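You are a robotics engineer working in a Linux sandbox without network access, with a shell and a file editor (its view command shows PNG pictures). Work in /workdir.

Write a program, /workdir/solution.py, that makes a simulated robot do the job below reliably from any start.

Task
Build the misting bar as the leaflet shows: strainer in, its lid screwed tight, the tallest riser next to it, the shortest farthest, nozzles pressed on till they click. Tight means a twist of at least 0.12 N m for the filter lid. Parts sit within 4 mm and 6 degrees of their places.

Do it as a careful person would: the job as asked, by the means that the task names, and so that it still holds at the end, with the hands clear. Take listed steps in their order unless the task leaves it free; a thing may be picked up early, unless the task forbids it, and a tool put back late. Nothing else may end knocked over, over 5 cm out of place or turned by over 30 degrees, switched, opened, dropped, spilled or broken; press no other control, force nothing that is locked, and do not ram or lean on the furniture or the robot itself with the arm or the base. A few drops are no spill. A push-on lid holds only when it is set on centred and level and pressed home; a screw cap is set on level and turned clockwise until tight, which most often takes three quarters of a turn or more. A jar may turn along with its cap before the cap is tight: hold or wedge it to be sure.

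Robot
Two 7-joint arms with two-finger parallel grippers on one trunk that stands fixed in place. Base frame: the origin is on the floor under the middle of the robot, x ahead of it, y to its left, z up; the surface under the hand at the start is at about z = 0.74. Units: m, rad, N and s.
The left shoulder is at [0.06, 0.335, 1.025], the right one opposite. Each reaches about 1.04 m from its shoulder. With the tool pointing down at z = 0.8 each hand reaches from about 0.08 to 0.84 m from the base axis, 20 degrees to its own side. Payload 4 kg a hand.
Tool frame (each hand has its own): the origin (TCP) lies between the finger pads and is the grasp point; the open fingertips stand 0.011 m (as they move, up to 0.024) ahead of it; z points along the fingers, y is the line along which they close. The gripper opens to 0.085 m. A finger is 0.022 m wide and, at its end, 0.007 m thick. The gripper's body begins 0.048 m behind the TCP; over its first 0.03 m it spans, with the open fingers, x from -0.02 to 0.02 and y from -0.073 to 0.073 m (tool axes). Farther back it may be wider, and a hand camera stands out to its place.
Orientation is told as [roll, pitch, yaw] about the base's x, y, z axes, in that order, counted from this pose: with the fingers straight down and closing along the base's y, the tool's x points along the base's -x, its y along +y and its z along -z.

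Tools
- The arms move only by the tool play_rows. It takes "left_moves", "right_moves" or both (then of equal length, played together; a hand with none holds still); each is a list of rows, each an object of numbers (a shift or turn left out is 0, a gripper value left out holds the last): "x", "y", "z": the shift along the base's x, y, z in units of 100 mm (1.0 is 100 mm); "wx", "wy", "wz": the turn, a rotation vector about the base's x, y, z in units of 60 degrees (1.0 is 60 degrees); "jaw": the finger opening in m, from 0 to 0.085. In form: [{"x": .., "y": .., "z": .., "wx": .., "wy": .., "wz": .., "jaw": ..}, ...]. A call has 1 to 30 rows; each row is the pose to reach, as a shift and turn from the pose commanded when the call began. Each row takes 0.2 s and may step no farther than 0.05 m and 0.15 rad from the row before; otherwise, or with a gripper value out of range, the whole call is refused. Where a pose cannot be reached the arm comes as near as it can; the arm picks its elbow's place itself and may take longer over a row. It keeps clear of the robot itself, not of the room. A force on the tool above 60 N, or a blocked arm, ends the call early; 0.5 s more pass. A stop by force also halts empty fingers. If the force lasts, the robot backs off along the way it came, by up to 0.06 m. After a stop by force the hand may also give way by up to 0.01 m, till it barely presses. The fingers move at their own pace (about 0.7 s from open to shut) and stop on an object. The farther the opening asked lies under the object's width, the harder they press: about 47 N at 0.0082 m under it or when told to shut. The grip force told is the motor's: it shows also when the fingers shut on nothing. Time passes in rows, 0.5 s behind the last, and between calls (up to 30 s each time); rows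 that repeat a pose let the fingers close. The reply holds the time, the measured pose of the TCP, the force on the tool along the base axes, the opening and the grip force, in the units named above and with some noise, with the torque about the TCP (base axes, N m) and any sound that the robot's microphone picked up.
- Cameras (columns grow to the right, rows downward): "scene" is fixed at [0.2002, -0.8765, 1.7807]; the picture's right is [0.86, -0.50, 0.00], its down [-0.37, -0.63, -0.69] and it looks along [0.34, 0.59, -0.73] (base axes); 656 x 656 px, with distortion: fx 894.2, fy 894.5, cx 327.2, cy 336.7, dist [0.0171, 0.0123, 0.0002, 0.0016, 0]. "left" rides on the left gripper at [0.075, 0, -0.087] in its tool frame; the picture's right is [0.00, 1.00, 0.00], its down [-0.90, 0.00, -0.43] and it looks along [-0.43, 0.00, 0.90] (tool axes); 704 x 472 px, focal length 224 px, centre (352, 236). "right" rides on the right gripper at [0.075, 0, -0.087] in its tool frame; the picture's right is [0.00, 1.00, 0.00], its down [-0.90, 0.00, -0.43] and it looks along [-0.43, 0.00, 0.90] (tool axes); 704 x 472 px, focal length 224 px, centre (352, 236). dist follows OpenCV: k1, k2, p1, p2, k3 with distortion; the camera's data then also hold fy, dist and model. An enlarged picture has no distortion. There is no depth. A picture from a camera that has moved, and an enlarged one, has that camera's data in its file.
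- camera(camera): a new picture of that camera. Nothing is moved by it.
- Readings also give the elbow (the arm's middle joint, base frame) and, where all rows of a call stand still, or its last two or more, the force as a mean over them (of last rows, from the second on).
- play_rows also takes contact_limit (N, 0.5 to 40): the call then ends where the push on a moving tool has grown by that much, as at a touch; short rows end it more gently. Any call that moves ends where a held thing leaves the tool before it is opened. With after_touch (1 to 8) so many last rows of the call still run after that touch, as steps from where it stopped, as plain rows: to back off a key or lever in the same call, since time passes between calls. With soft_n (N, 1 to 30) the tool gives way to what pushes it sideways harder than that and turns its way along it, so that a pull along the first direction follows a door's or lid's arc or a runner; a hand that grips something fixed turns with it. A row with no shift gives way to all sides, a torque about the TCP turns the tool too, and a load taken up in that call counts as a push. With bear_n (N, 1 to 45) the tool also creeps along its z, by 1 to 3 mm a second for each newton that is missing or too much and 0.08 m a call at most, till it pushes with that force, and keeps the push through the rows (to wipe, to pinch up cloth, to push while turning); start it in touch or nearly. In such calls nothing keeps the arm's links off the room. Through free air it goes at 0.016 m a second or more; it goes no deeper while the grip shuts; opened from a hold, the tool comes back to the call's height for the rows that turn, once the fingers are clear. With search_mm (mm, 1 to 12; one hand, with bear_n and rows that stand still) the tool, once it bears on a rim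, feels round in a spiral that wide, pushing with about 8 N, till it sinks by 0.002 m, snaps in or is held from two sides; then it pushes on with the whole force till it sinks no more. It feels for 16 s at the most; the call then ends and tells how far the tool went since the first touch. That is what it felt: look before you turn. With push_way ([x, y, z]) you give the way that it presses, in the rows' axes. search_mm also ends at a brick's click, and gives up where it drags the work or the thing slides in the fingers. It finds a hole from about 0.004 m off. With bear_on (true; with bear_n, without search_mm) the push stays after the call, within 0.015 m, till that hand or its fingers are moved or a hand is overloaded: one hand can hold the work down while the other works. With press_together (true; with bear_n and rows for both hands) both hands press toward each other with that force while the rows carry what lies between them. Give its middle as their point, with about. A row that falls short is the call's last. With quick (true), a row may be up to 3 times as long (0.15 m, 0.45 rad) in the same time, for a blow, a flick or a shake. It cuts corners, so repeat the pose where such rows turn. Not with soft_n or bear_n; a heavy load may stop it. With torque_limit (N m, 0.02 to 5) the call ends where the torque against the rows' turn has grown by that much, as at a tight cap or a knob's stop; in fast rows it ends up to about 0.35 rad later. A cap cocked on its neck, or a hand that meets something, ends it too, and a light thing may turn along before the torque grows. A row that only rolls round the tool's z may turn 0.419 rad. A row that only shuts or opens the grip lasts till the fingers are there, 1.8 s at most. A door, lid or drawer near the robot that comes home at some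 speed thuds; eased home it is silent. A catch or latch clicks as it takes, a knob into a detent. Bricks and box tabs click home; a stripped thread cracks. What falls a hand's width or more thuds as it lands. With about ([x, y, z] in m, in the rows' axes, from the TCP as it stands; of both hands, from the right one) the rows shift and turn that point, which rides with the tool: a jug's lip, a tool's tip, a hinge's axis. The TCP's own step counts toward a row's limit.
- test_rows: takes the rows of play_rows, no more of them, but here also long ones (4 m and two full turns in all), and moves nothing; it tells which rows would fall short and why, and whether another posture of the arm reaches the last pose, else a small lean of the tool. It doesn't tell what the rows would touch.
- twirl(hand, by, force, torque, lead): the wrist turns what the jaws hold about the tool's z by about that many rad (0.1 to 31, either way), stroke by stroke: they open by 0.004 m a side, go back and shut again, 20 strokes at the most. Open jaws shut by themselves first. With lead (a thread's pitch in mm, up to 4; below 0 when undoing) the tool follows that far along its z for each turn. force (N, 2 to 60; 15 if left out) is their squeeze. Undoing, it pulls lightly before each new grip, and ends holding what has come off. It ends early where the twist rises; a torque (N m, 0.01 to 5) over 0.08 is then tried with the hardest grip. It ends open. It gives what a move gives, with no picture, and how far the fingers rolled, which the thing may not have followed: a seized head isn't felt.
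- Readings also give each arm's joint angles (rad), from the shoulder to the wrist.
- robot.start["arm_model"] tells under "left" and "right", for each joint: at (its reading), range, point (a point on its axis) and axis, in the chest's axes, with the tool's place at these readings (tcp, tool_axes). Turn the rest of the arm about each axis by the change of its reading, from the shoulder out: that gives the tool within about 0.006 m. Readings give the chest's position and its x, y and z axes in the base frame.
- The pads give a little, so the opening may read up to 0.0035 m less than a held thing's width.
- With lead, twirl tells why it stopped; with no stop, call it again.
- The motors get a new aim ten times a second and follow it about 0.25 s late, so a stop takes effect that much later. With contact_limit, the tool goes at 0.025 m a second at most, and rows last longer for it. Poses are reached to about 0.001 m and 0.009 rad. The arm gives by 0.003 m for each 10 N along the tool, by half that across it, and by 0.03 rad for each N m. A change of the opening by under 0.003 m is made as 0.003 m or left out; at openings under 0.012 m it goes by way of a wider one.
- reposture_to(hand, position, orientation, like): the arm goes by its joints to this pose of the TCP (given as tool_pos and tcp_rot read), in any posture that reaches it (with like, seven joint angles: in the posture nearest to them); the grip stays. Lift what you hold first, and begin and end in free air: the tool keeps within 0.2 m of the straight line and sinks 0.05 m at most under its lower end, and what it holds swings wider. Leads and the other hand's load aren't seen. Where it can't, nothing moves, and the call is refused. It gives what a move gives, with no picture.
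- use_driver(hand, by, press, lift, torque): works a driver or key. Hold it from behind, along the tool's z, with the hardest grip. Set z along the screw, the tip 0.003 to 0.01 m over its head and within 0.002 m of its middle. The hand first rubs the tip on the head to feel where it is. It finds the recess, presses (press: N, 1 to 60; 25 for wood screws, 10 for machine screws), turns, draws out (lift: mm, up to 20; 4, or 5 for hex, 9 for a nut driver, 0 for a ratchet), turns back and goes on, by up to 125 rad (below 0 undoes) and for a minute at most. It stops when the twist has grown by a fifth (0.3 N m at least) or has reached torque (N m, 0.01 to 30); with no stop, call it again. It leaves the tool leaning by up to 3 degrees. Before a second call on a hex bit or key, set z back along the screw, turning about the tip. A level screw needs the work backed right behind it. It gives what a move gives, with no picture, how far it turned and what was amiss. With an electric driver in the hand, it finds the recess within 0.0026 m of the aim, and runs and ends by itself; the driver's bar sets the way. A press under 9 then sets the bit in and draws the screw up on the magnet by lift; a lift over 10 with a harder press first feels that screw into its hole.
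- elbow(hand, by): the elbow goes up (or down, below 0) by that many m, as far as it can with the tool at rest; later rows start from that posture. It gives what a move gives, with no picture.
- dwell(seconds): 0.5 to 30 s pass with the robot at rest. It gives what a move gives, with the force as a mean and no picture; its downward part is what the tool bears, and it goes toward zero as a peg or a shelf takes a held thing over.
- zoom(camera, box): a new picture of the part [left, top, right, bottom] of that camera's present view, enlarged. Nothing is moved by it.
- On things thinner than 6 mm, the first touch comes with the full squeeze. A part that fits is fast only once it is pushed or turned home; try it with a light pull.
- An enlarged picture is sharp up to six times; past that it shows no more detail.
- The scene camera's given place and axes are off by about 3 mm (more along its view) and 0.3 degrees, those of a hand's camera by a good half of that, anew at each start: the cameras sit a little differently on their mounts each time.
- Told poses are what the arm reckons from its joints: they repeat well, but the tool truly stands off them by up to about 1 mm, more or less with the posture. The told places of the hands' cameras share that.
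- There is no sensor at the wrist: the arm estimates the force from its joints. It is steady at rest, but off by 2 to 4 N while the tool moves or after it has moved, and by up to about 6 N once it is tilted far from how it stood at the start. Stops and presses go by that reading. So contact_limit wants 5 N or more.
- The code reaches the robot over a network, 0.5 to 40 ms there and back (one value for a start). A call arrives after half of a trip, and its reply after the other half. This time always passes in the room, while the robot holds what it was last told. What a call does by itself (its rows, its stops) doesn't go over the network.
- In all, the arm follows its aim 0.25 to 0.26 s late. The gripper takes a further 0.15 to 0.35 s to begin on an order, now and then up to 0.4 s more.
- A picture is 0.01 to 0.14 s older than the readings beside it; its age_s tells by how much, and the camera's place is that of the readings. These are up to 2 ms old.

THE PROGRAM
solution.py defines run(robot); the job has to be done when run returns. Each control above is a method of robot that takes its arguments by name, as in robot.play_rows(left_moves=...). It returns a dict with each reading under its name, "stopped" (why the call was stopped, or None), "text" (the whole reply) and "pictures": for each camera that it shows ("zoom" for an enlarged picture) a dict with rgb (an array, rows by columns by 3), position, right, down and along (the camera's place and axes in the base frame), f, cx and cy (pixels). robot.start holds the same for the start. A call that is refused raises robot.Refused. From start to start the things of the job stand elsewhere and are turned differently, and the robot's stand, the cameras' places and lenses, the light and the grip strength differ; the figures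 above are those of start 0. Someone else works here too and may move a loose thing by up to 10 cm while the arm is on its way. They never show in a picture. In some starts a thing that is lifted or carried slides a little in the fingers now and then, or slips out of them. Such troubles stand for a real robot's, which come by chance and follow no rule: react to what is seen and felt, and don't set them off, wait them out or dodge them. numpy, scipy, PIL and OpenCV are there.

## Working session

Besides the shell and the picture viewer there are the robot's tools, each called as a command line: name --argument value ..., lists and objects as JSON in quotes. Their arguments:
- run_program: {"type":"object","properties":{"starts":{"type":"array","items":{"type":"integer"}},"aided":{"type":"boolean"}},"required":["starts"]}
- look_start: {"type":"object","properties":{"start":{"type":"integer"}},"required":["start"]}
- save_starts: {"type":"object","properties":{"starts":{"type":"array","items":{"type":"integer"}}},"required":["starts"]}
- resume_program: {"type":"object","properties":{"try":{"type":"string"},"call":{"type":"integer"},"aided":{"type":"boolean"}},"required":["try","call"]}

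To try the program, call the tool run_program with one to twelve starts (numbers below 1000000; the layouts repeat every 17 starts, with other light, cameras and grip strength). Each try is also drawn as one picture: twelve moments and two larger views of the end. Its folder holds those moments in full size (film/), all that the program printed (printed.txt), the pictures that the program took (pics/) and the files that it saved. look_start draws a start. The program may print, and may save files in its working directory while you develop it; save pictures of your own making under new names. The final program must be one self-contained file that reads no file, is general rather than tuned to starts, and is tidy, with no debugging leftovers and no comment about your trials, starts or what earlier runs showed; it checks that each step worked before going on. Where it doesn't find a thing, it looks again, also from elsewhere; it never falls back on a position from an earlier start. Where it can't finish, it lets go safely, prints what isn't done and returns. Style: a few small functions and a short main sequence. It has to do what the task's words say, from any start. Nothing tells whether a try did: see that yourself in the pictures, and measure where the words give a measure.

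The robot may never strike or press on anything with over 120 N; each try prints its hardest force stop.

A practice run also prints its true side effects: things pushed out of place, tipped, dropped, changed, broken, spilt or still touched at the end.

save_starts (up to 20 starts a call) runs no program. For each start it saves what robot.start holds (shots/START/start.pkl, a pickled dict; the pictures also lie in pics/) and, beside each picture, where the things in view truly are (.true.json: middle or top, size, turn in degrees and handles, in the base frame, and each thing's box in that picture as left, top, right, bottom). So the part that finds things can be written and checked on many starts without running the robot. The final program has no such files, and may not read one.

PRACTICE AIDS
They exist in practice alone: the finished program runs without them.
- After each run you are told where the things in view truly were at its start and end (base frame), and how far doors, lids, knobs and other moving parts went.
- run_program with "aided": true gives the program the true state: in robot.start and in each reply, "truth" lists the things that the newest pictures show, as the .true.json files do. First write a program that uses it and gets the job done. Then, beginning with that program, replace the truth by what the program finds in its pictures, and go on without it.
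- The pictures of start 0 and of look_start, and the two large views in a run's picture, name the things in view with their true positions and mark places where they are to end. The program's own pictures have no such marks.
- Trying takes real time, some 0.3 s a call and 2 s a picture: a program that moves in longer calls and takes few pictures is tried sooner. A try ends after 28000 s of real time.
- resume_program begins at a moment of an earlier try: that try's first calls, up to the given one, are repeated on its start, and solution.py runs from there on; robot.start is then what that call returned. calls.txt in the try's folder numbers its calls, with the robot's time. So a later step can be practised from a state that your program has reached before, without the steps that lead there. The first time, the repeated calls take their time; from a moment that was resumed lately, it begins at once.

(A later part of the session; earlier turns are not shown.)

```bash
cd /workdir && cat src/f_job.py; cat dev/hook.py; cat dev/lg.sh; cat dev/build.sh
```

```text
# ---------------------------------------------------------------- the job

VIEWS = [(0.55, 0.26), (0.58, 0.42), (0.6, 0.08), (0.38, 0.3)]      # x and y to the arm's own side
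OFFSETS = [1.4 * MM * way for way in (0 * X, X, -X, Y, -Y, 2 * X, -2 * X)]       # tried in turn to get a part in
TRIES = 6
TORQUE = 0.3


class Job:
    def __init__(self, robot):
        readings = dict(robot.start)
        self.left, self.right = self.arms = Arm(robot, "left", readings), Arm(robot, "right", readings)
        self.bench = None
        self.done = set()       # the seats whose parts are in and fast

    def other(self, arm):
        return self.right if arm is self.left else self.left

    def go_high(self, arm, x, y):
        """Brings the hand to a place high over the table, its camera looking down."""
        goal = Pose(np.array([x, y * arm.sign, 1.05]), OVERVIEW)
        if near(arm.pose, goal, 0.005, 0.03):
            return
        path = self.bench and route(arm, goal, self.bench.solids())
        if path:
            arm.follow(path)
        if not path or abs(arm.reading("joint angles") - EASY_JOINTS)[2:].max() > 1.5:
            if arm.pose.p[2] < 0.99:
                arm.move(Pose(np.r_[arm.pose.p[:2] - 0.03 * X[:2], 1.0], arm.pose.R))
            arm.act("reposture_to", hand=arm.side, position=goal.p.tolist(), like=EASY_JOINTS,
                    orientation=Rotation.from_matrix(OVERVIEW @ DOWNWARD).as_euler("xyz").tolist())
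            arm.aim = None

    def park(self, arm):
        self.go_high(arm, 0.38, 0.42)

    def look_round(self):
        for arm in self.arms:
            self.go_high(arm, *VIEWS[0])
        self.bench = Bench([arm.look() for arm in self.arms])

    def view_from(self, arm, x, y):
        self.park(self.other(arm))
        self.go_high(arm, x, y)
        if arm.reading("finger_gap") < 0.08:
            arm.set_jaw(0.085)

    def watchers(self, seat):
        """Both arms, the one on the seat's side first."""
        return self.arms if self.bench.socket(seat.y)[1] > self.bench.board.p[1] + 0.05 else self.arms[::-1]

    def search(self, seat):
        """Looks from one place after another till a part for the seat is found. Returns the arm that sees it."""
        wanted = [seat.shape] + [s.shape for s in SEATS if s is not seat and s not in self.bench.built]
        for view, arm in product(VIEWS, self.watchers(seat)):
            self.view_from(arm, *view)
            self.bench.survey(arm, wanted)
            if self.bench.having(seat.shape):
                return arm
        raise Trouble(f"no {seat.shape.name} is in sight")

    def take(self, arm, grasp, path):
        """Goes to the grasp, looks again, and lifts the part. Returns False if the part lies otherwise than planned."""
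        self.park(self.other(arm))
        arm.follow(path)
        arm.set_jaw(grasp.opening)
        planned, part = grasp.part, self.bench.look_again(arm, grasp.part)
        if part.score < FOUND:
            raise Trouble(f"the {part.shape.name} is no longer where it was")
        self.bench.loose[self.bench.loose.index(planned)] = part
        rotation = turn(swing(planned.axis, part.axis))
        pose = Pose(part.middle + rotation @ (grasp.pose.p - planned.middle), rotation @ grasp.pose.R)
        waypoints = grasp_waypoints(replace(grasp, pose=pose))
        if (np.linalg.norm(part.middle - planned.middle) > 0.009 or angle(part.axis, planned.axis) > 0.12
                or not arm.can_follow(waypoints)):
            return False
        arm.move(backed(pose, 0.045))
        if arm.feel(pose, 4 * MM) < 3 * MM:
            arm.set_jaw(part.shape.jaw)
            arm.held, arm.range_factor = part.moved(arm.pose.inverse()), 1
        if not arm.holds() or arm.reading("finger_gap") < 2 * part.shape.radius - 4 * MM:
            arm.held = None
            self.bench.failed_grasps.append(pose)
            arm.set_jaw(grasp.opening)
            arm.move(waypoints[0])
            raise Trouble(f"the fingers missed the {part.shape.name}")
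        self.bench.loose.remove(part)
        arm.move(arm.pose + 0.035 * Z, 0.008)
        return True

    def fetch(self, seat):
        """Returns the arm that holds a part for the seat. A part that lies awkwardly is first put down in the open."""
        seer = self.search(seat)
        for _ in range(TRIES):
            for direct, arm in product((True, False), (seer, self.other(seer))):
                grasp, path = plan_grasp(arm, self.bench, {
                    part: list(seating_grips(arm, part, seat, self.bench) if direct else shifting_grips(part))
                    for part in self.bench.having(seat.shape)})
                if grasp:
                    break
            else:
                raise Trouble(f"no hand can get at the {seat.shape.name}")
            if self.take(arm, grasp, path):
                if direct:
                    return arm
                self.set_down(arm)
                seer = self.search(seat)
        raise Trouble(f"the {seat.shape.name} could not be taken")

    def set_down(self, arm):
        """Puts what the hand holds on the table in front of the board, standing or lying, and lets go."""
        held, solids, gap = arm.held, self.bench.solids(), arm.reading("finger_gap") + 0.014
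        up = held.axis if held.axis[2] < -0.7 and held.shape not in RISERS else unit(held.axis * held.axis[2] - Z)
        options = []
        for y, yaw in product((0.26, 0.2, 0.32, 0.14), around(24)):
            spot = np.array([self.bench.board.p[0] - 0.16 - held.shape.length / 2, y * arm.sign, TABLE_Z])
            rotation = turn(yaw * Z) @ turn(swing(up, Z))
            pose = Pose(spot - rotation @ held.middle * [1, 1, 0] - (held.surface() @ up).min() * Z, rotation)
            taken = clearance(spot, [part.solid for part in self.bench.loose]) < 0.05 + held.shape.length / 2
            options.append((arm.strain(pose) + 5 * taken, pose))
        pose, path = first_route(arm, best_first(options, lambda pose: crowding([pose + 4 * MM * Z], gap, solids)),
                                 lambda pose: [pose + 0.04 * Z, pose], solids)
        if not path:
            raise Trouble(f"there is no way to put the {held.shape.name} down")
        arm.follow(path)
        arm.feel(pose, 2 * MM)
        self.let_go(arm)

    def let_go(self, arm):
        arm.set_jaw(arm.reading("finger_gap") + 0.011)
        arm.held = None
        arm.move(backed(arm.pose, 0.05), 0.01)

    def measure_held(self, arm):
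        """Finds how the part really sits between the fingers."""
        if not arm.holds():
            raise Trouble(f"the {arm.held.shape.name} has slipped out")
        pose, load = arm.pose, replace(arm.load, hidden=-1.0)
        pivot = pose.place([0, 0, 0.012])
        slides = (0,) if load.shape.bands else (0, -4 * MM, 4 * MM, -8 * MM, 8 * MM, -12 * MM)
        step = min(0.15, 5 * MM / np.linalg.norm(load.foot - pivot))
        guesses = [load.shifted(slide * load.axis).turned(turn(k * step * pose.R[:, 1]), pivot)
                   for slide in slides for k in (0, 1, -1, 2, -2, 3, -3, 4, -4)]
        found = locate(guesses, [arm.zoom(guesses)], FREE, trust=0.2 if load.shape.bands else 0.01)
        if found.score < FOUND - 0.1:
            raise Trouble(f"the {load.shape.name} cannot be made out in the hand")
        held = found.shifted((arm.range_factor - 1) * (found.foot - arm.eye)).moved(pose.inverse())
        arm.held = held.turned(turn(swing(held.axis, unit(held.axis * [1, 0, 1]))), held.foot)

    def present(self, arm, seat):
        """Carries the part over its seat. Returns the hand's heading and a picture of the host taken on the way."""
        bench, solids = self.bench, self.bench.solids()
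        way, path = first_route(arm, rank_seatings(arm, arm.held, seat, bench, solids), lambda way: way[1], solids)
        if not path:
            raise Trouble(f"there is no way to bring the {seat.shape.name} to its seat")
        arm.follow(path)
        self.measure_held(arm)
        return way[0], arm.zoom([bench.host(seat)], past_load=True)

    def lower(self, arm, seat, point, heading):
        """Lowers the part's foot through a point till it touches, and returns how far past the point that is."""
        arm.move(upright_over(arm.held, point + 0.02 * Z, heading), 0.01)
        arm.move(arm.pose + (point + 6 * MM * Z - arm.load.foot), 0.005)
        arm.feel(arm.pose + (point - (seat.depth + 3 * MM) * Z - arm.load.foot), 2 * MM)
        arm.push_down(4)
        return point[2] - arm.load.foot[2]

    def gauge(self, arm, seat, rim, heading):
        """Rests the part's wall lightly on its host, which tells how far from the camera it really is."""
        depth = self.lower(arm, seat, rim + 5 * MM * turn(heading * Z) @ X, heading)
        if abs(depth) < 4 * MM:
            arm.range_factor *= (arm.eye[2] - rim[2]) / (arm.eye[2] - arm.load.foot[2])

    def push_in(self, arm, seat, rim):
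        """Pushes a part home that has entered its seat, and tells whether it may be let go."""
        arm.push_down(seat.force)
        arm.ease_off()
        if seat.shape is not NOZZLE:
            return rim[2] - arm.load.foot[2] > seat.depth - 4 * MM
        if not arm.clicked:
            self.measure_held(arm)
        return angle(arm.load.axis, Z) < 0.1

    def insert(self, arm, seat):
        """Lines the part up with its host by sight and lowers it in. Returns the host as it was seen."""
        heading, first_look = self.present(arm, seat)
        host = locate(nudged(self.bench.host(seat)), [first_look], UPRIGHT)
        if host.score < FOUND - 0.1:
            raise Trouble(f"the {seat.host.name} is not where it was")
        for offset in [None] * (seat.shape is NOZZLE) + OFFSETS:
            arm.move(upright_over(arm.held, host.at(seat.rim) + HOVER * Z, heading))
            host = fit(host, [first_look, arm.zoom([host], past_load=True)], (0.02, 0.02, 4 * MM, 0.005))
            self.measure_held(arm)
            rim = host.at(seat.rim)
            if offset is None:
                self.gauge(arm, seat, rim, heading)
            elif (self.lower(arm, seat, rim + turn(heading * Z) @ offset, heading) > 3.2 * MM
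                  and self.push_in(arm, seat, rim)):
                return host
            arm.move(arm.pose + (rim[2] + 0.015 - arm.load.foot[2]) * Z, 0.008)
        raise Trouble(f"the {seat.shape.name} does not go in")

    def install(self, seat):
        arm = self.fetch(seat)
        host = self.insert(arm, seat)
        self.let_go(arm)
        self.bench.built[seat] = seat.depth
        if not self.bench.sits(arm, seat, host) and not self.confirm(seat):
            raise Trouble(f"the {seat.shape.name} has not stayed in its seat")
        if seat.shape is not LID and (seat.shape is not NOZZLE or arm.clicked):
            self.done.add(seat)

    def press(self, point, force, arms):
        """One of the arms presses down on a point with the tips or the side of its shut fingers, and stays there."""
        solids = self.bench.solids()
        spots = (DOWNWARD, [0, 0, fingertip(0)]), (turn(-np.pi / 2 * Y) @ turn(np.pi * Z) @ DOWNWARD, [-0.011, 0, 0.014])
        poses = [Pose(point - turn(yaw * Z) @ axes @ spot, turn(yaw * Z) @ axes)
                 for axes, spot in spots for yaw in around(24)]
        for arm in arms:
            ranked = best_first(((arm.strain(pose + 0.02 * Z) + angle(pose.R[:, 2], arm.pose.R[:, 2]), pose)
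                                 for pose in poses), lambda pose: crowding([pose + 7 * MM * Z], 0, solids))
            pose, path = first_route(arm, ranked, lambda pose: [pose + 0.02 * Z, pose], solids)
            if path:
                self.park(self.other(arm))
                arm.follow(path)
                arm.set_jaw(0)
                arm.feel(pose + -6 * MM * Z, 2 * MM)
                arm.push_down(force)
                return arm
        raise Trouble("no hand can press there")

    def click_on(self, seat):
        tip = self.bench.seated(seat).at(NOZZLE.length + 3 * MM)
        arm = self.press(tip, 50, sorted(self.arms, key=lambda a: np.linalg.norm(a.pose.p - tip)))
        arm.move(arm.pose + 0.025 * Z, 0.008)
        if not arm.clicked:
            self.confirm(seat)
            raise Trouble(f"the {seat.name} has not clicked")

    def tighten(self):
        """The right hand holds the manifold down while the left one screws the lid on."""
        bench, arm = self.bench, self.left
        self.press(bench.socket(PORT_YS[-1]) + PORT.length * Z, 15, [self.right])
        lid = bench.seated(LID_SEAT)
        arm.set_jaw(0.07)
        poses = [side_grip(lid, LID.grips[0], 0, roll) for roll in around(24)]
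        pose, path = first_route(arm, best_first(((arm.strain(pose), pose) for pose in poses), lambda pose: 0),
                                 lambda pose: [backed(pose, 0.045), pose], bench.solids())
        if not path:
            raise Trouble("there is no way to the lid")
        arm.follow(path)
        before = locate([lid], [arm.zoom([lid])], STANDING)
        if before.score < FOUND:
            self.confirm(LID_SEAT)
            raise Trouble("the lid is not where it was")
        pose += (before.middle - lid.middle) * [1, 1, 0]
        arm.move(backed(pose, 0.04))
        if arm.feel(pose, 4 * MM) > 3 * MM:
            raise Trouble("the fingers do not get round the lid")
        arm.ease_off()
        for _ in range(4):
            if stopped := arm.act("twirl", hand=arm.side, by=25, force=25, torque=TORQUE, lead=3):
                break
        arm.move(arm.pose + 0.045 * Z)
        self.right.move(self.right.pose + 0.03 * Z)
        guesses = [before.shifted(-sunk * MM * Z) for sunk in (8, 4, 0)]
        after = locate(guesses, [arm.zoom(guesses)], STANDING)
        bench.built[LID_SEAT] += before.middle[2] - after.middle[2]
        if "torque asked for" not in str(stopped) or bench.built[LID_SEAT] < LID_SEAT.depth + 4 * MM:
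            raise Trouble(f"the lid is not tight: {stopped}")

    def complete(self, seat):
        if seat not in self.bench.built:
            self.install(seat)
        if seat not in self.done:
            self.tighten() if seat is LID_SEAT else self.click_on(seat)
            self.done.add(seat)

    def confirm(self, seat):
        """Looks from above whether a seat is filled, and strikes it off the built ones if it is not."""
        for arm in self.watchers(seat):
            self.view_from(arm, *VIEWS[0])
            self.bench.find_manifold([arm.look()])
            if self.bench.sits(arm, seat, self.bench.host(seat)):
                return True
        del self.bench.built[seat]
        self.done.discard(seat)
        return False

    def inspect(self):
        for seat in reversed(SEATS):
            if seat in self.bench.built and not any(other.host is seat.shape for other in self.bench.built):
                self.confirm(seat)

    def recover(self):
        for arm in self.arms:
            if arm.holds():
                self.set_down(arm)
            arm.held = None

    def attempt(self, step, *arguments):
        for _ in range(TRIES):
            try:
                self.recover()
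                return step(*arguments)
            except Trouble as trouble:
                print(f"Trying again: {trouble}")
        raise Trouble(f"{TRIES} tries have failed")

    def clear_hands(self):
        for arm in self.arms:
            self.park(arm)


def run(robot):
    job = Job(robot)
    try:
        job.attempt(job.look_round)
        for _ in range(2):
            for seat in SEATS:
                job.attempt(job.complete, seat)
            job.attempt(job.inspect)
            if len(job.done) == len(SEATS):
                break
    except Trouble as trouble:
        print(f"Giving up: {trouble}")
    try:
        job.attempt(job.clear_hands)
    except Trouble:
        print("The hands could not be cleared")
    missing = [seat.name for seat in SEATS if seat not in job.done]
    print("Not done: " + ", ".join(missing) if missing else "The misting bar is built.")


# ======== dev hooks
import time as _t, traceback as _tb, sys as _sys
from PIL import Image as _I
np.set_printoptions(precision=1, suppress=True, linewidth=220)
_S = {'n': 0, 'job': None, 'truth': None}
_LOG = open('log.txt', 'w')
def _log(*a):
    j = _S['job']; print(f"[{j.left.readings['clock'] if j and hasattr(j,'left') else 0:6.1f}]", *a, file=_LOG, flush=True)
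def _mm(v): return (np.asarray(v) * 1e3).round(1)
def _ov(part, pics, tag):
    ims = []
    for p in pics:
        im = p.rgb.astype(np.uint8).copy(); u = p.project(outline(part, p)[0])
        for a in u: cv2.circle(im, (int(a[0]), int(a[1])), 1, (255, 255, 0), -1)
        u = p.project(part.surface(part.hidden)); c = (u.min(0) + u.max(0)) / 2; h = int(np.clip((u.max(0) - u.min(0)).max() * .75, 30, 400))
        ims.append(cv2.resize(cv2.getRectSubPix(im, (2 * h, 2 * h), (float(np.clip(c[0], 0, 703)), float(np.clip(c[1], 0, 471)))), (240, 240), interpolation=cv2.INTER_AREA))
    im = np.hstack(ims); _S['n'] += 1
    cv2.putText(im, f"{_S['n']} {tag} {part.score:.2f}", (2, 14), 0, .5, (255, 255, 255), 1, cv2.LINE_AA)
    _I.fromarray(im).save(f"f{_S['n']:03d}_{tag}.jpg", quality=85)
def _vs(part):
    T = [t for t in _S['truth'] or [] if part.shape.name in t['name']]
    if not T: return ''
    mid = part.at(part.shape.length / 2); t = min(T, key=lambda t: np.linalg.norm(t['centre'] - mid))
    return f"err {_mm(mid - t['centre'])} tilt {t['tilt']}"
def _wrapfit(name):
    f = globals()[name]
    def g(a, pics, *r, **k):
        out = f(a, pics, *r, **k); _S['last'] = pics; who = _sys._getframe(1).f_code.co_name
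        if who == '<genexpr>': who = _sys._getframe(2).f_code.co_name
        if who == 'max' or who == 'sits':
            if out.score > _S.get('best', (Part(0, 0, 0, score=-1),))[0].score: _S['best'] = out, pics
        elif who not in ('locate', '<listcomp>', 'look_at') and (who != 'find_racked' or out.score > .5):
            _ov(out, pics, who[:11]); _log(f"   fit#{_S['n']} {who} {out.shape.name} {out.score:.2f} foot {_mm(out.foot)} tilt {np.degrees(angle(out.axis, Z)):.1f}", _vs(out))
        return out
    globals()[name] = g
_wrapfit('locate'); _wrapfit('fit')
def _wrap(cls, name, show=None):
    f = getattr(cls, name)
    def g(self, *a, **k):
        if cls is Job: _S['job'] = self
        t0 = _t.process_time()
        if cls is Job and name not in ('go_high', 'measure_held', 'take', 'present', 'lower'): _log(name, *[getattr(x, 'name', getattr(x, 'side', '')) for x in a])
        out = f(self, *a, **k)
        if show: show(self, a, out)
        return out
    setattr(cls, name, g)
def _st(arm): return f"{arm.side} p {_mm(arm.pose.p)} q {' '.join('%.2f' % v for v in arm.reading('joint angles'))} F {arm.reading('wrist_force')} gap {_mm(arm.reading('finger_gap'))} gf {arm.reading('grasp_force')} elb {_mm(arm.reading('elbow')).round()}"
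for _n in ('install', 'tighten', 'set_down', 'press', 'search', 'confirm', 'look_round'): _wrap(Job, _n)
_wrap(Job, 'take', lambda s, a, o: _log('  took', o, _st(a[0]), 'opening', _mm(a[1].opening), 'tool tilt %.0f' % np.degrees(angle(a[1].pose.R[:, 2], -Z)), 'beta %.0f' % np.degrees(np.arctan2(a[1].pose.R[:, 0] @ a[1].part.axis, -a[1].pose.R[:, 2] @ a[1].part.axis))))
_wrap(Job, 'present', lambda s, a, o: _log('  presented heading %.0f' % np.degrees(o[0]), _st(a[0])))
_wrap(Bench, 'sits', lambda s, a, o: (_log('  sits', a[1].name, o, '%.2f' % _S['best'][0].score, _mm(_S['best'][0].foot), _vs(_S['best'][0])), _ov(*_S['best'], 'sits'), _S.pop('best')))
def _looked(s, a, o): _ov(o, _S['last'], 'look_at'); _log(f"   fit#{_S['n']} look_at {o.shape.name} {o.score:.2f} foot {_mm(o.foot)} tilt {np.degrees(angle(o.axis, Z)):.1f}", _vs(o))
_wrap(Bench, 'look_at', _looked)
def _followed(s, a, o):
    e = s.reading('elbow')
    if e[1] > .5 or e[2] < .95 or e[1] < -.7: _log('  elbow', _st(s))
_wrap(Arm, 'act', _followed)
_wrap(Arm, 'feel', lambda s, a, o: _sys._getframe(2).f_code.co_name != 'lower' and _log('  feel short', _mm(o), 'lat', _mm(s.pose.p - a[0].p)[:2], 'F', s.reading('wrist_force'), 'stop' if s.readings['stopped'] else ''))
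_wrap(Arm, 'push_down', lambda s, a, o: a[0] > 4 and _log('  pushed', _mm(s.pose.p), 'F', s.reading('wrist_force'), 'from', s.unloaded, 'aim', _mm((s.aim or s.pose).p - s.pose.p), 'click', s.clicked))
_wrap(Job, 'lower', lambda s, a, o: _log('  lowered depth', _mm(o), 'lat', _mm(a[0].load.foot - a[2])[:2], 'F', a[0].reading('wrist_force'), 'k %.3f' % a[0].range_factor))
def _acted(s, a, o):
    r = s.readings
    if a[0] != 'play_rows' or (o and 'as much as was asked' not in o) or r.pop('heard', None): _log('  act', a[0], o, _st(s), r.get('fingers rolled') if a[0] == 'twirl' else '', str(r['text'].split('heard')[1][:30]) if 'heard' in r['text'] else '')
_wrap(Arm, 'act', _acted)
def _tested(s, a, o):
    if not o: _log('  unreachable', s.side, _mm(a[0][-1].p), _S.get('text', '')[-150:])
_wrap(Arm, 'can_follow', _tested)
class _R:
    def __init__(s, r): s.r = r; s.Refused = r.Refused; s.start = r.start
    def __getattr__(s, n):
        def g(**k):
            o = getattr(s.r, n)(**k)
            if n in ('camera', 'zoom') and o.get('truth'): _S['truth'] = o['truth']
            if n == 'test_rows': _S['text'] = o['text']
            return o
        return g
_print = print
def print(*a, **k):
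    if 'file' not in k: _log('>>', *a)
    _print(*a, **k)
_run = run
def run(robot):
    try: _run(_R(robot))
    except Exception: _log(_tb.format_exc()); raise
    _log('cpu', _t.process_time())
# usage: lg.sh run from to  -> condensed log
awk -v a=$2 -v b=$3 '{t=substr($0,2,6)+0; if (t>=a && t<=b) print}' /workdir/runs/$1/log.txt | grep -v "find_racked\|\] search" | sed 's/  */ /g; s/\[ /[/g; s/ \]/]/g' | cut -c1-${4:-190}
cd /workdir; cat src/*.py > solution.py; if [ -n "$1" ]; then cat dev/hook.py >> solution.py; [ -f "dev/$1.py" ] && cat dev/$1.py >> solution.py; fi; python3 -m pyflakes solution.py 2>/dev/null | head; python3 -c "import ast;ast.parse(open('solution.py').read())"; wc -l solution.py
```

```bash
cd /workdir && sh dev/lg.sh 022_start9 0 135 200; ls runs/022_start9 | head -100 | tr '\n' ' '
```

```text
[0.0] look_round
[8.3] act reposture_to None left p [549.9 260. 1050.4] q 0.40 0.27 0.30 1.57 -0.05 1.06 -0.09 F [-1.1 0.3 -0.3] gap 85.2 gf 0.0 elb [168. 291. 1430.] 
[16.4] act reposture_to None right p [550.1 -260.6 1050.4] q 0.37 0.27 0.28 1.57 -0.05 1.06 -0.09 F [1.3 0.9 1.7] gap 85.2 gf 0.0 elb [169. -294. 1430.] 
[16.4] install strainer in the bowl
[23.1] fit#2 look_at strainer 0.82 foot [584.7 155.5 752.] tilt 0.0 err [-0.3 -0.5 0.] tilt 0
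[23.1] fit#3 look_at filter lid 0.55 foot [703.4 328.4 752.] tilt 28.3 err [-1.8 -0.7 -0.2] tilt 28
[23.1] fit#4 look_at nozzle 0.74 foot [548.2 -233.2 761.9] tilt 90.0 err [2.1 -2.8 -1.1] tilt 86
[23.1] fit#5 look_at nozzle 0.71 foot [548.2 -232.9 761.9] tilt 90.0 err [2.1 -2.6 -1.1] tilt 86
[31.9] fit#6 look_at strainer 0.75 foot [583.5 155.9 752.] tilt 0.0 err [-1.5 -0.1 0.] tilt 0
[36.5] feel short 0.6 lat [-0.5 -0.] F [-0.2 -0.1 -1.2] 
[39.3] act play_rows stopped in row 6 (left hand): the held thing left the tool; the commanded pose is now the measured one left p [579.3 157. 852.7] q 0.40 0.63 0.14 1.68 -0.15 0.63 0.18 F [1.3 0. -1
[39.3] >> Trying again: the left arm stopped: stopped in row 6 (left hand): the held thing left the tool; the commanded pose is now the measured one
[39.3] install strainer in the bowl
[44.1] fit#8 look_at strainer 0.82 foot [584.2 154.3 752.] tilt 0.0 err [-0.8 -0.7 0.] tilt 0
[44.1] fit#9 look_at filter lid 0.58 foot [703.1 328.5 751.6] tilt 27.4 err [-1.9 -0.8 -0.4] tilt 28
[44.1] fit#10 look_at nozzle 0.75 foot [548. -233.9 761.9] tilt 90.0 err [1.9 -3.5 -1.1] tilt 86
[44.1] fit#11 look_at nozzle 0.73 foot [547.9 -233.6 761.9] tilt 90.0 err [1.9 -3.3 -1.1] tilt 86
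[53.5] fit#12 look_at strainer 0.73 foot [583.3 155. 752.] tilt 0.0 err [-1.7 0. 0.] tilt 0
[58.0] feel short 0.7 lat [0.4 0.4] F [0.2 -0.5 0.5] 
[60.8] took True left p [580.9 156.9 851.4] q 0.41 0.64 0.14 1.67 -0.14 0.64 0.12 F [-0.4 0.1 -0.7] gap 28.8 gf 20.7 elb [292. 235. 1363.] opening 44.8 tool tilt 12 beta 12
[62.9] fit#13 measure_held strainer 0.80 foot [620.4 111.9 862.] tilt 1.7 err [-0.9 0.2 -0.] tilt 2
[62.9] presented heading 340 left p [617. 113.5 925.6] q 0.47 0.64 0.16 1.38 -0.11 0.92 0.05 F [-0.3 0. -0.1] gap 28.8 gf 20.6 elb [286. 221. 1363.]
[62.9] fit#14 insert bowl 0.86 foot [678.9 93.3 788.] tilt 0.0 
[64.4] fit#15 insert bowl 0.66 foot [678.9 93.3 787.8] tilt 0.0 
[64.4] fit#16 measure_held strainer 0.77 foot [679.3 93.4 861.5] tilt 1.2 err [-0.9 -0.1 0.5] tilt 1
[73.9] lowered depth 13.8 lat [0.7 0.1] F [0.2 0.7 -1.1] k 1.000
[77.5] fit#17 insert bowl 0.81 foot [678.9 93.3 787.9] tilt 0.0 
[77.5] fit#18 measure_held strainer 0.78 foot [679.4 93.9 860.2] tilt 1.1 err [-0.7 -0.6 0.2] tilt 1
[86.9] lowered depth 13.8 lat [0.3 -0.3] F [0.3 1.2 -1.2] k 1.000
[91.5] fit#19 insert bowl 0.77 foot [678.9 93.3 788.2] tilt 0.1 
[91.5] fit#20 measure_held strainer 0.78 foot [677.6 94.2 859.7] tilt 1.1 err [-0.4 -0.3 0.7] tilt 1
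[101.1] lowered depth 36.3 lat [1.3 0.1] F [2.1 0.1 5.3] k 1.000
[105.5] sits strainer in the bowl True 0.72 [679.3 93. 790.5] err [-0.7 -0.8 1.5] tilt 0
[105.5] install lid on the bowl
[110.9] fit#23 look_at filter lid 0.57 foot [703.3 328.4 752.4] tilt 29.2 err [-1.7 -0.4 0.] tilt 28
[110.9] fit#24 look_at nozzle 0.74 foot [548.5 -232.9 761.9] tilt 90.0 err [2.4 -2.5 -1.1] tilt 86
[110.9] fit#25 look_at nozzle 0.74 foot [548.5 -233. 761.9] tilt 90.0 err [2.4 -2.5 -1.1] tilt 86
[120.0] fit#26 look_at filter lid 0.51 foot [703.8 328.6 752.3] tilt 29.1 err [-1.2 -0.2 -0.] tilt 28
[124.2] feel short 0.9 lat [-0.1 -0.8] F [-0.3 -1.6 0.2] 
[127.8] took True left p [700.9 342.2 814.9] q -0.19 0.95 0.10 1.24 -0.68 0.98 0.27 F [1.8 -1.1 -0.1] gap 50.8 gf 24.7 elb [394. 400. 1270.] opening 66.6 tool tilt 28 beta 12
[131.4] fit#27 measure_held filter lid 0.52 foot [618.4 110.1 861.5] tilt 2.0 err [-2. 0. -1.7] tilt 1
[131.4] presented heading 340 left p [617.6 112.5 894.7] q 0.53 0.68 0.27 1.42 -0.22 0.86 0.13 F [0.3 0. -1.] gap 50.8 gf 24.4 elb [292. 200. 1351.]
[131.4] fit#28 insert strainer 0.79 foot [678.9 93.7 789.9] tilt 0.0 err [-1.1 -0.3 0.9] tilt 0
[132.8] fit#29 insert strainer 0.79 foot [678.9 93.7 789.9] tilt 0.0 err [-1.1 -0.3 0.9] tilt 0
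[132.8] fit#30 measure_held filter lid 0.59 foot [682.2 93. 864.9] tilt 2.5 err [-0.5 -0.8 0.7] tilt 2
calls.txt f001_find_racked.jpg f002_look_at.jpg f003_look_at.jpg f004_look_at.jpg f005_look_at.jpg f006_look_at.jpg f007_find_racked.jpg f008_look_at.jpg f009_look_at.jpg f010_look_at.jpg f011_look_at.jpg f012_look_at.jpg f013_measure_hel.jpg f014_insert.jpg f015_insert.jpg f016_measure_hel.jpg f017_insert.jpg f018_measure_hel.jpg f019_insert.jpg f020_measure_hel.jpg f021_sits.jpg f022_find_racked.jpg f023_look_at.jpg f024_look_at.jpg f025_look_at.jpg f026_look_at.jpg f027_measure_hel.jpg f028_insert.jpg f029_insert.jpg f030_measure_hel.jpg f031_sits.jpg f032_tighten.jpg f033_tighten.jpg f034_find_racked.jpg f035_find_racked.jpg f036_find_racked.jpg f037_look_at.jpg f038_look_at.jpg f039_look_at.jpg f040_look_again.jpg f041_measure_hel.jpg f042_insert.jpg f043_insert.jpg f044_measure_hel.jpg f045_sits.jpg f046_find_racked.jpg f047_find_racked.jpg f048_look_at.jpg f049_look_at.jpg f050_look_at.jpg f051_look_again.jpg f052_measure_hel.jpg f053_insert.jpg f054_insert.jpg f055_measure_hel.jpg f056_sits.jpg f057_find_racked.jpg f058_look_at.jpg f059_look_at.jpg f060_look_at.jpg f061_look_again.jpg f062_measure_hel.jpg f063_insert.jpg f064_insert.jpg f065_measure_hel.jpg f066_sits.jpg f067_look_at.jpg f068_look_at.jpg f069_look_at.jpg f070_look_at.jpg f071_measure_hel.jpg f072_insert.jpg f073_insert.jpg f074_measure_hel.jpg f075_insert.jpg f076_measure_hel.jpg f077_sits.jpg f078_look_at.jpg f079_look_at.jpg f080_look_at.jpg f081_measure_hel.jpg f082_insert.jpg f083_insert.jpg f084_measure_hel.jpg f085_insert.jpg f086_measure_hel.jpg f087_insert.jpg f088_measure_hel.jpg f089_look_at.jpg f090_look_at.jpg f091_look_at.jpg f092_measure_hel.jpg f093_insert.jpg f094_insert.jpg f095_measure_hel.jpg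 f096_insert.jpg f097_measure_hel.jpg f098_measure_hel.jpg f099_sits.jpg # NOTES (dev only)
```

```bash
cd /workdir && awk 'NR>=68 && NR<=100' runs/022_start9/calls.txt | cut -c1-220; sh dev/lg.sh 022_start9 380 640 200
```

```text
68 77.7 s zoom
69 78.8 s play_rows
70 79.9 s play_rows
71 82.0 s play_rows
72 82.7 s play_rows
73 83.4 s play_rows
74 84.1 s play_rows
75 84.8 s play_rows
76 85.5 s play_rows
77 86.2 s play_rows
78 86.9 s play_rows
79 87.6 s play_rows
80 88.3 s play_rows
81 89.3 s play_rows
82 90.8 s play_rows
83 91.5 s play_rows
84 91.5 s zoom
85 91.6 s zoom
86 93.6 s play_rows
87 94.7 s play_rows
88 100.4 s play_rows
89 101.1 s play_rows
90 102.0 s play_rows
91 103.8 s play_rows
92 105.5 s play_rows
93 105.5 s zoom
94 105.9 s test_rows
95 109.4 s play_rows
96 110.9 s play_rows
97 110.9 s camera
98 111.8 s zoom
99 112.3 s zoom
100 112.8 s zoom
[385.9] fit#61 look_again short riser 0.82 foot [622.9 -217.5 759.2] tilt 0.1 err [1.8 -0.5 3.2] tilt 0
[389.7] feel short 0.6 lat [-0.5 0.1] F [0.4 0.2 2.5] 
[392.5] took True right p [618.1 -218.8 865.1] q 0.32 0.65 0.20 1.57 -0.18 0.72 0.12 F [0.4 0. 0.3] gap 14.9 gf 41.1 elb [306. -254. 1358.] opening 30.7 tool tilt 12 beta 12
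[394.5] fit#62 measure_held short riser 0.56 foot [623.2 -138.4 848.8] tilt 5.4 err [5.7 1.1 4.7] tilt 1
[394.5] presented heading 20 right p [618.8 -139.4 918.2] q 0.41 0.63 0.15 1.42 -0.14 0.90 0.13 F [0.9 -1. 1.2] gap 14.9 gf 41.9 elb [291. -236. 1364.]
[394.5] fit#63 insert port 0.88 foot [683.3 -116.8 792.4] tilt 0.0 
[396.1] fit#64 insert port 0.84 foot [683.2 -116.7 792.7] tilt 0.0 
[396.1] fit#65 measure_held short riser 0.60 foot [681. -117.4 842.5] tilt 2.9 err [6.1 0.5 -3.5] tilt 5
[405.3] lowered depth 16.5 lat [-0.3 0.5] F [-2. -0.9 7.4] k 1.000
[409.6] pushed [673. -119.6 871.1] F [-2.4 -1. 15.6] from 3.1 aim [-2.9 -1.1 -11.7] click False
[413.5] sits short riser in its port True 0.80 [683.1 -116.5 792.5] err [2.3 -0.7 3.5] tilt 0
[413.5] install nozzle on the tall riser
[418.6] fit#67 look_at nozzle 0.65 foot [548.6 -231.2 761.9] tilt 90.0 err [1.6 -0.8 -1.1] tilt 86
[418.6] fit#68 look_at nozzle 0.67 foot [775.4 -324.5 761.9] tilt 90.0 err [2.7 -1.6 -1.1] tilt 86
[418.6] fit#69 look_at nozzle 0.72 foot [693.3 -292.7 752.] tilt 0.0 err [2.3 -1.7 0.] tilt 0
[426.5] fit#70 look_at nozzle 0.73 foot [548.2 -231.9 761.9] tilt 90.0 err [1.1 -1.5 -1.1] tilt 86
[430.5] feel short 1.4 lat [-0.8 -0.9] F [0.1 -0.7 2.6] 
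[433.5] took True right p [556.1 -230.9 815.4] q 0.32 0.73 0.20 1.61 -0.16 0.83 0.04 F [-0.1 -0.7 0.5] gap 20.8 gf 41.9 elb [328. -246. 1339.] opening 35.8 tool tilt 0 beta 90
[443.5] fit#71 measure_held nozzle 0.80 foot [585.4 96.3 968.4] tilt 5.0 err [-2.8 -1.8 2.4] tilt 5
[443.5] presented heading 10 right p [569.6 94.8 974.6] q 1.66 1.17 0.93 1.96 -0.99 -0.75 -0.27 F [2. -1.4 0.1] gap 20.8 gf 41.5 elb [32. 58. 1186.]
[443.5] fit#72 insert tall riser 0.78 foot [679.5 13.3 790.9] tilt 0.1 err [-1.6 -0.8 1.9] tilt 0
[445.4] fit#73 insert tall riser 0.78 foot [679.8 13.1 790.7] tilt 0.1 err [-1.3 -1. 1.7] tilt 0
[445.4] fit#74 measure_held nozzle 0.81 foot [679.5 12.8 967.6] tilt 0.2 err [-2.5 -1.2 2.6] tilt 0
[451.1] lowered depth -0.9 lat [0.1 0.7] F [1.9 0.4 7.2] k 1.000
[453.0] fit#75 insert tall riser 0.79 foot [680. 13.1 790.7] tilt 0.2 err [-1.2 -1. 1.7] tilt 0
[453.0] fit#76 measure_held nozzle 0.81 foot [679.3 12.4 967.2] tilt 0.5 err [-2.8 -1.7 2.2] tilt 1
[459.4] lowered depth 7.2 lat [0.6 0.4] F [0.9 -2.2 7.2] k 1.010
[463.6] act play_rows None right p [664.7 12.4 928.4] q 1.32 1.18 0.83 1.96 -0.62 -0.90 -0.52 F [2.1 -2.1 16.7] gap 20.8 gf 41.3 elb [166. 47. 1179.] : snap
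[463.6] pushed [664.7 12.4 928.4] F [2.1 -2.1 16.7] from 1.6 aim [-1.4 -1.1 -9.9] click True
[467.4] sits nozzle on the tall riser True 0.78 [676.8 12.4 922.3] err [-4.6 -1.8 3.3] tilt 2
[467.4] install nozzle on the medium riser
[476.0] fit#78 look_at nozzle 0.69 foot [775.3 -324.6 761.9] tilt 90.0 err [2.5 -1.6 -1.1] tilt 86
[476.0] fit#79 look_at nozzle 0.74 foot [693.1 -292.8 752.] tilt 0.0 err [2.1 -1.8 0.] tilt 0
[485.1] fit#80 look_at nozzle 0.77 foot [693.8 -292.7 758.6] tilt 0.0 err [2.8 -1.7 6.6] tilt 0
[488.9] feel short 0.6 lat [-0.4 0.1] F [-0.1 -1.5 1.6] 
[492.0] took True right p [689.6 -293.1 823.1] q 0.17 0.83 0.21 1.36 -0.23 0.76 0.18 F [0.6 -1.5 0.7] gap 20.8 gf 41.6 elb [369. -283. 1307.] opening 35.8 tool tilt 12 beta 12
[495.8] fit#81 measure_held nozzle 0.80 foot [622.6 -74.4 933.6] tilt 1.6 err [2.6 -0.8 4.6] tilt 2
[495.8] presented heading 20 right p [618.3 -75.1 965.2] q 0.55 0.64 0.20 1.24 -0.13 1.06 0.01 F [0.6 -1.6 0.4] gap 20.8 gf 41.3 elb [278. -204. 1362.]
[495.8] fit#82 insert medium riser 0.76 foot [683.7 -51.6 792.4] tilt 0.1 err [2.6 -0.6 3.4] tilt 0
[497.2] fit#83 insert medium riser 0.63 foot [683.9 -52.1 792.9] tilt 0.3 err [2.7 -0.9 3.9] tilt 0
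[497.2] fit#84 measure_held nozzle 0.78 foot [683.2 -52.2 938.2] tilt 1.2 err [3.3 -0.4 4.2] tilt 2
[503.2] lowered depth -0.0 lat [-0.2 0.1] F [0.5 1.3 8.] k 1.000
[505.1] fit#85 insert medium riser 0.69 foot [684. -52.1 792.] tilt 0.3 err [2.7 -0.9 3.] tilt 0
[505.1] fit#86 measure_held nozzle 0.79 foot [684.3 -51.8 939.3] tilt 1.0 err [3.4 -1. 4.3] tilt 2
[512.1] lowered depth 2.3 lat [0.7 1.] F [1.9 -0.9 9.] k 1.000
[514.3] fit#87 insert medium riser 0.61 foot [684.1 -52. 792.8] tilt 0.4 err [2.7 -0.8 -33.2] tilt 1
[514.3] fit#88 measure_held nozzle 0.79 foot [683. -51.4 938.8] tilt 1.2 err [3.2 -0.6 4.8] tilt 2
[516.5] >> Trying again: the right arm fell short
[516.5] set_down right
[520.6] act play_rows None right p [492.2 -144. 799.] q 0.34 0.62 -0.02 1.94 -0.16 0.41 0.58 F [0.4 -1.1 1.9] gap 20.8 gf 41.5 elb [293. -254. 1367.] : thud
[520.6] >> Trying again: the right arm fell short
[520.6] set_down right
[526.2] feel short 8.7 lat [-0.2 0.7] F [-0.2 -1.2 3.5] stop
[529.0] install nozzle on the medium riser
[533.9] fit#89 look_at nozzle 0.67 foot [775.1 -324.7 761.9] tilt 90.0 err [2.3 -1.8 -1.1] tilt 86
[533.9] fit#90 look_at nozzle 0.74 foot [494.2 -140.3 740.] tilt 0.0 err [1.2 -1.3 0.] tilt 0
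[543.1] fit#91 look_at nozzle 0.79 foot [495.5 -140.8 746.5] tilt 0.0 err [2.5 -1.8 6.5] tilt 0
[547.1] feel short 2.7 lat [0.7 0.7] F [0.9 -1.9 7.1] 
[550.1] took True right p [493.6 -138.5 815.] q 0.63 0.59 0.23 1.94 -0.09 0.43 -0.38 F [1.2 -1.6 0.5] gap 20.4 gf 41.7 elb [254. -194. 1373.] opening 35.9 tool tilt 12 beta 12
[553.4] fit#92 measure_held nozzle 0.77 foot [623. -73.2 933.1] tilt 0.5 err [3. -0.3 4.1] tilt 0
[553.4] presented heading 20 right p [620.2 -73.2 967.5] q 0.48 0.64 0.09 1.23 -0.06 1.07 -0.04 F [0.3 -0.9 2.2] gap 20.4 gf 41.3 elb [285. -218. 1362.]
[553.4] fit#93 insert medium riser 0.56 foot [678.6 -52.7 791.5] tilt 0.3 err [180.9 46.3 100.5] tilt 90
[555.1] fit#94 insert medium riser 0.39 foot [678.1 -52.8 795.6] tilt 0.6 err [180.7 46.2 104.6] tilt 90
[555.1] fit#95 measure_held nozzle 0.77 foot [679.5 -53. 938.7] tilt 0.3 err [3.5 0.1 4.7] tilt 0
[565.0] lowered depth 29.3 lat [-0.2 -0.8] F [0.1 0. 4.2] k 1.000
[567.6] fit#96 insert medium riser 0.41 foot [677.9 -52.9 800.4] tilt 0.7 err [180.6 46.2 109.4] tilt 90
[567.6] fit#97 measure_held nozzle 0.78 foot [679.3 -52.5 942.6] tilt 0.7 err [3.2 -0.3 4.6] tilt 1
[577.0] lowered depth 26.7 lat [-0.2 -0.] F [1.1 1.4 3.4] k 1.000
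[582.0] pushed [675.2 -51.8 905.3] F [1.6 -1.2 2.6] from 2.2 aim [0.9 -0.4 -0.3] click False
[582.9] fit#98 measure_held nozzle 0.78 foot [677.6 -52. 871.4] tilt 0.7 err [3.6 -0.8 4.4] tilt 1
[585.8] sits nozzle on the medium riser False 0.21 [683.1 -53.3 899.7] err [2.2 -67.1 -19.3] tilt 1
[585.8] confirm nozzle on the medium riser
[590.9] sits nozzle on the medium riser False 0.28 [680.9 -47.5 888.9] err [-0.2 -61.6 -30.1] tilt 1
[599.8] sits nozzle on the medium riser False 0.26 [685.2 -52.4 888.9] err [4.1 -66.4 -30.1] tilt 1
[599.8] >> Trying again: the nozzle has not stayed in its seat
[599.8] install nozzle on the medium riser
[607.7] fit#102 look_at nozzle 0.69 foot [775.4 -324.9 761.9] tilt 90.0 err [2.5 -1.9 -1.1] tilt 86
[607.7] fit#103 look_at nozzle 0.76 foot [797.7 -45.5 761.9] tilt 90.0 err [3.4 0.1 -1.1] tilt 89
[617.5] fit#104 look_at nozzle 0.68 foot [774.2 -321.4 761.9] tilt 90.0 err [1.5 1.5 -1.1] tilt 86
[621.6] feel short 0.5 lat [-0.2 -0.4] F [0.5 -0.9 2.8] 
[624.6] took True right p [773.2 -313.1 815.1] q -0.01 1.12 -0.12 0.73 0.13 1.19 1.41 F [0.5 -0.6 0.3] gap 20.4 gf 41.7 elb [439. -339. 1208.] opening 35.7 tool tilt 6 beta 90
[636.0] fit#105 measure_held nozzle 0.81 foot [599.5 47.3 936.2] tilt 0.6 err [-3.4 -0.5 2.2] tilt 1
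[636.0] presented heading 0 right p [585.6 48.4 943.7] q 1.78 1.50 1.26 1.91 -1.19 -0.35 -0.39 F [2.4 -0.7 0.5] gap 20.4 gf 41.9 elb [-18. 83. 1050.]
[636.0] fit#106 insert medium riser 0.21 foot [691.7 -52.5 790.2] tilt 0.0 err [193.7 46.5 99.2] tilt 90
[636.0] >> Trying again: the medium riser is not where it was
[636.0] set_down right
```

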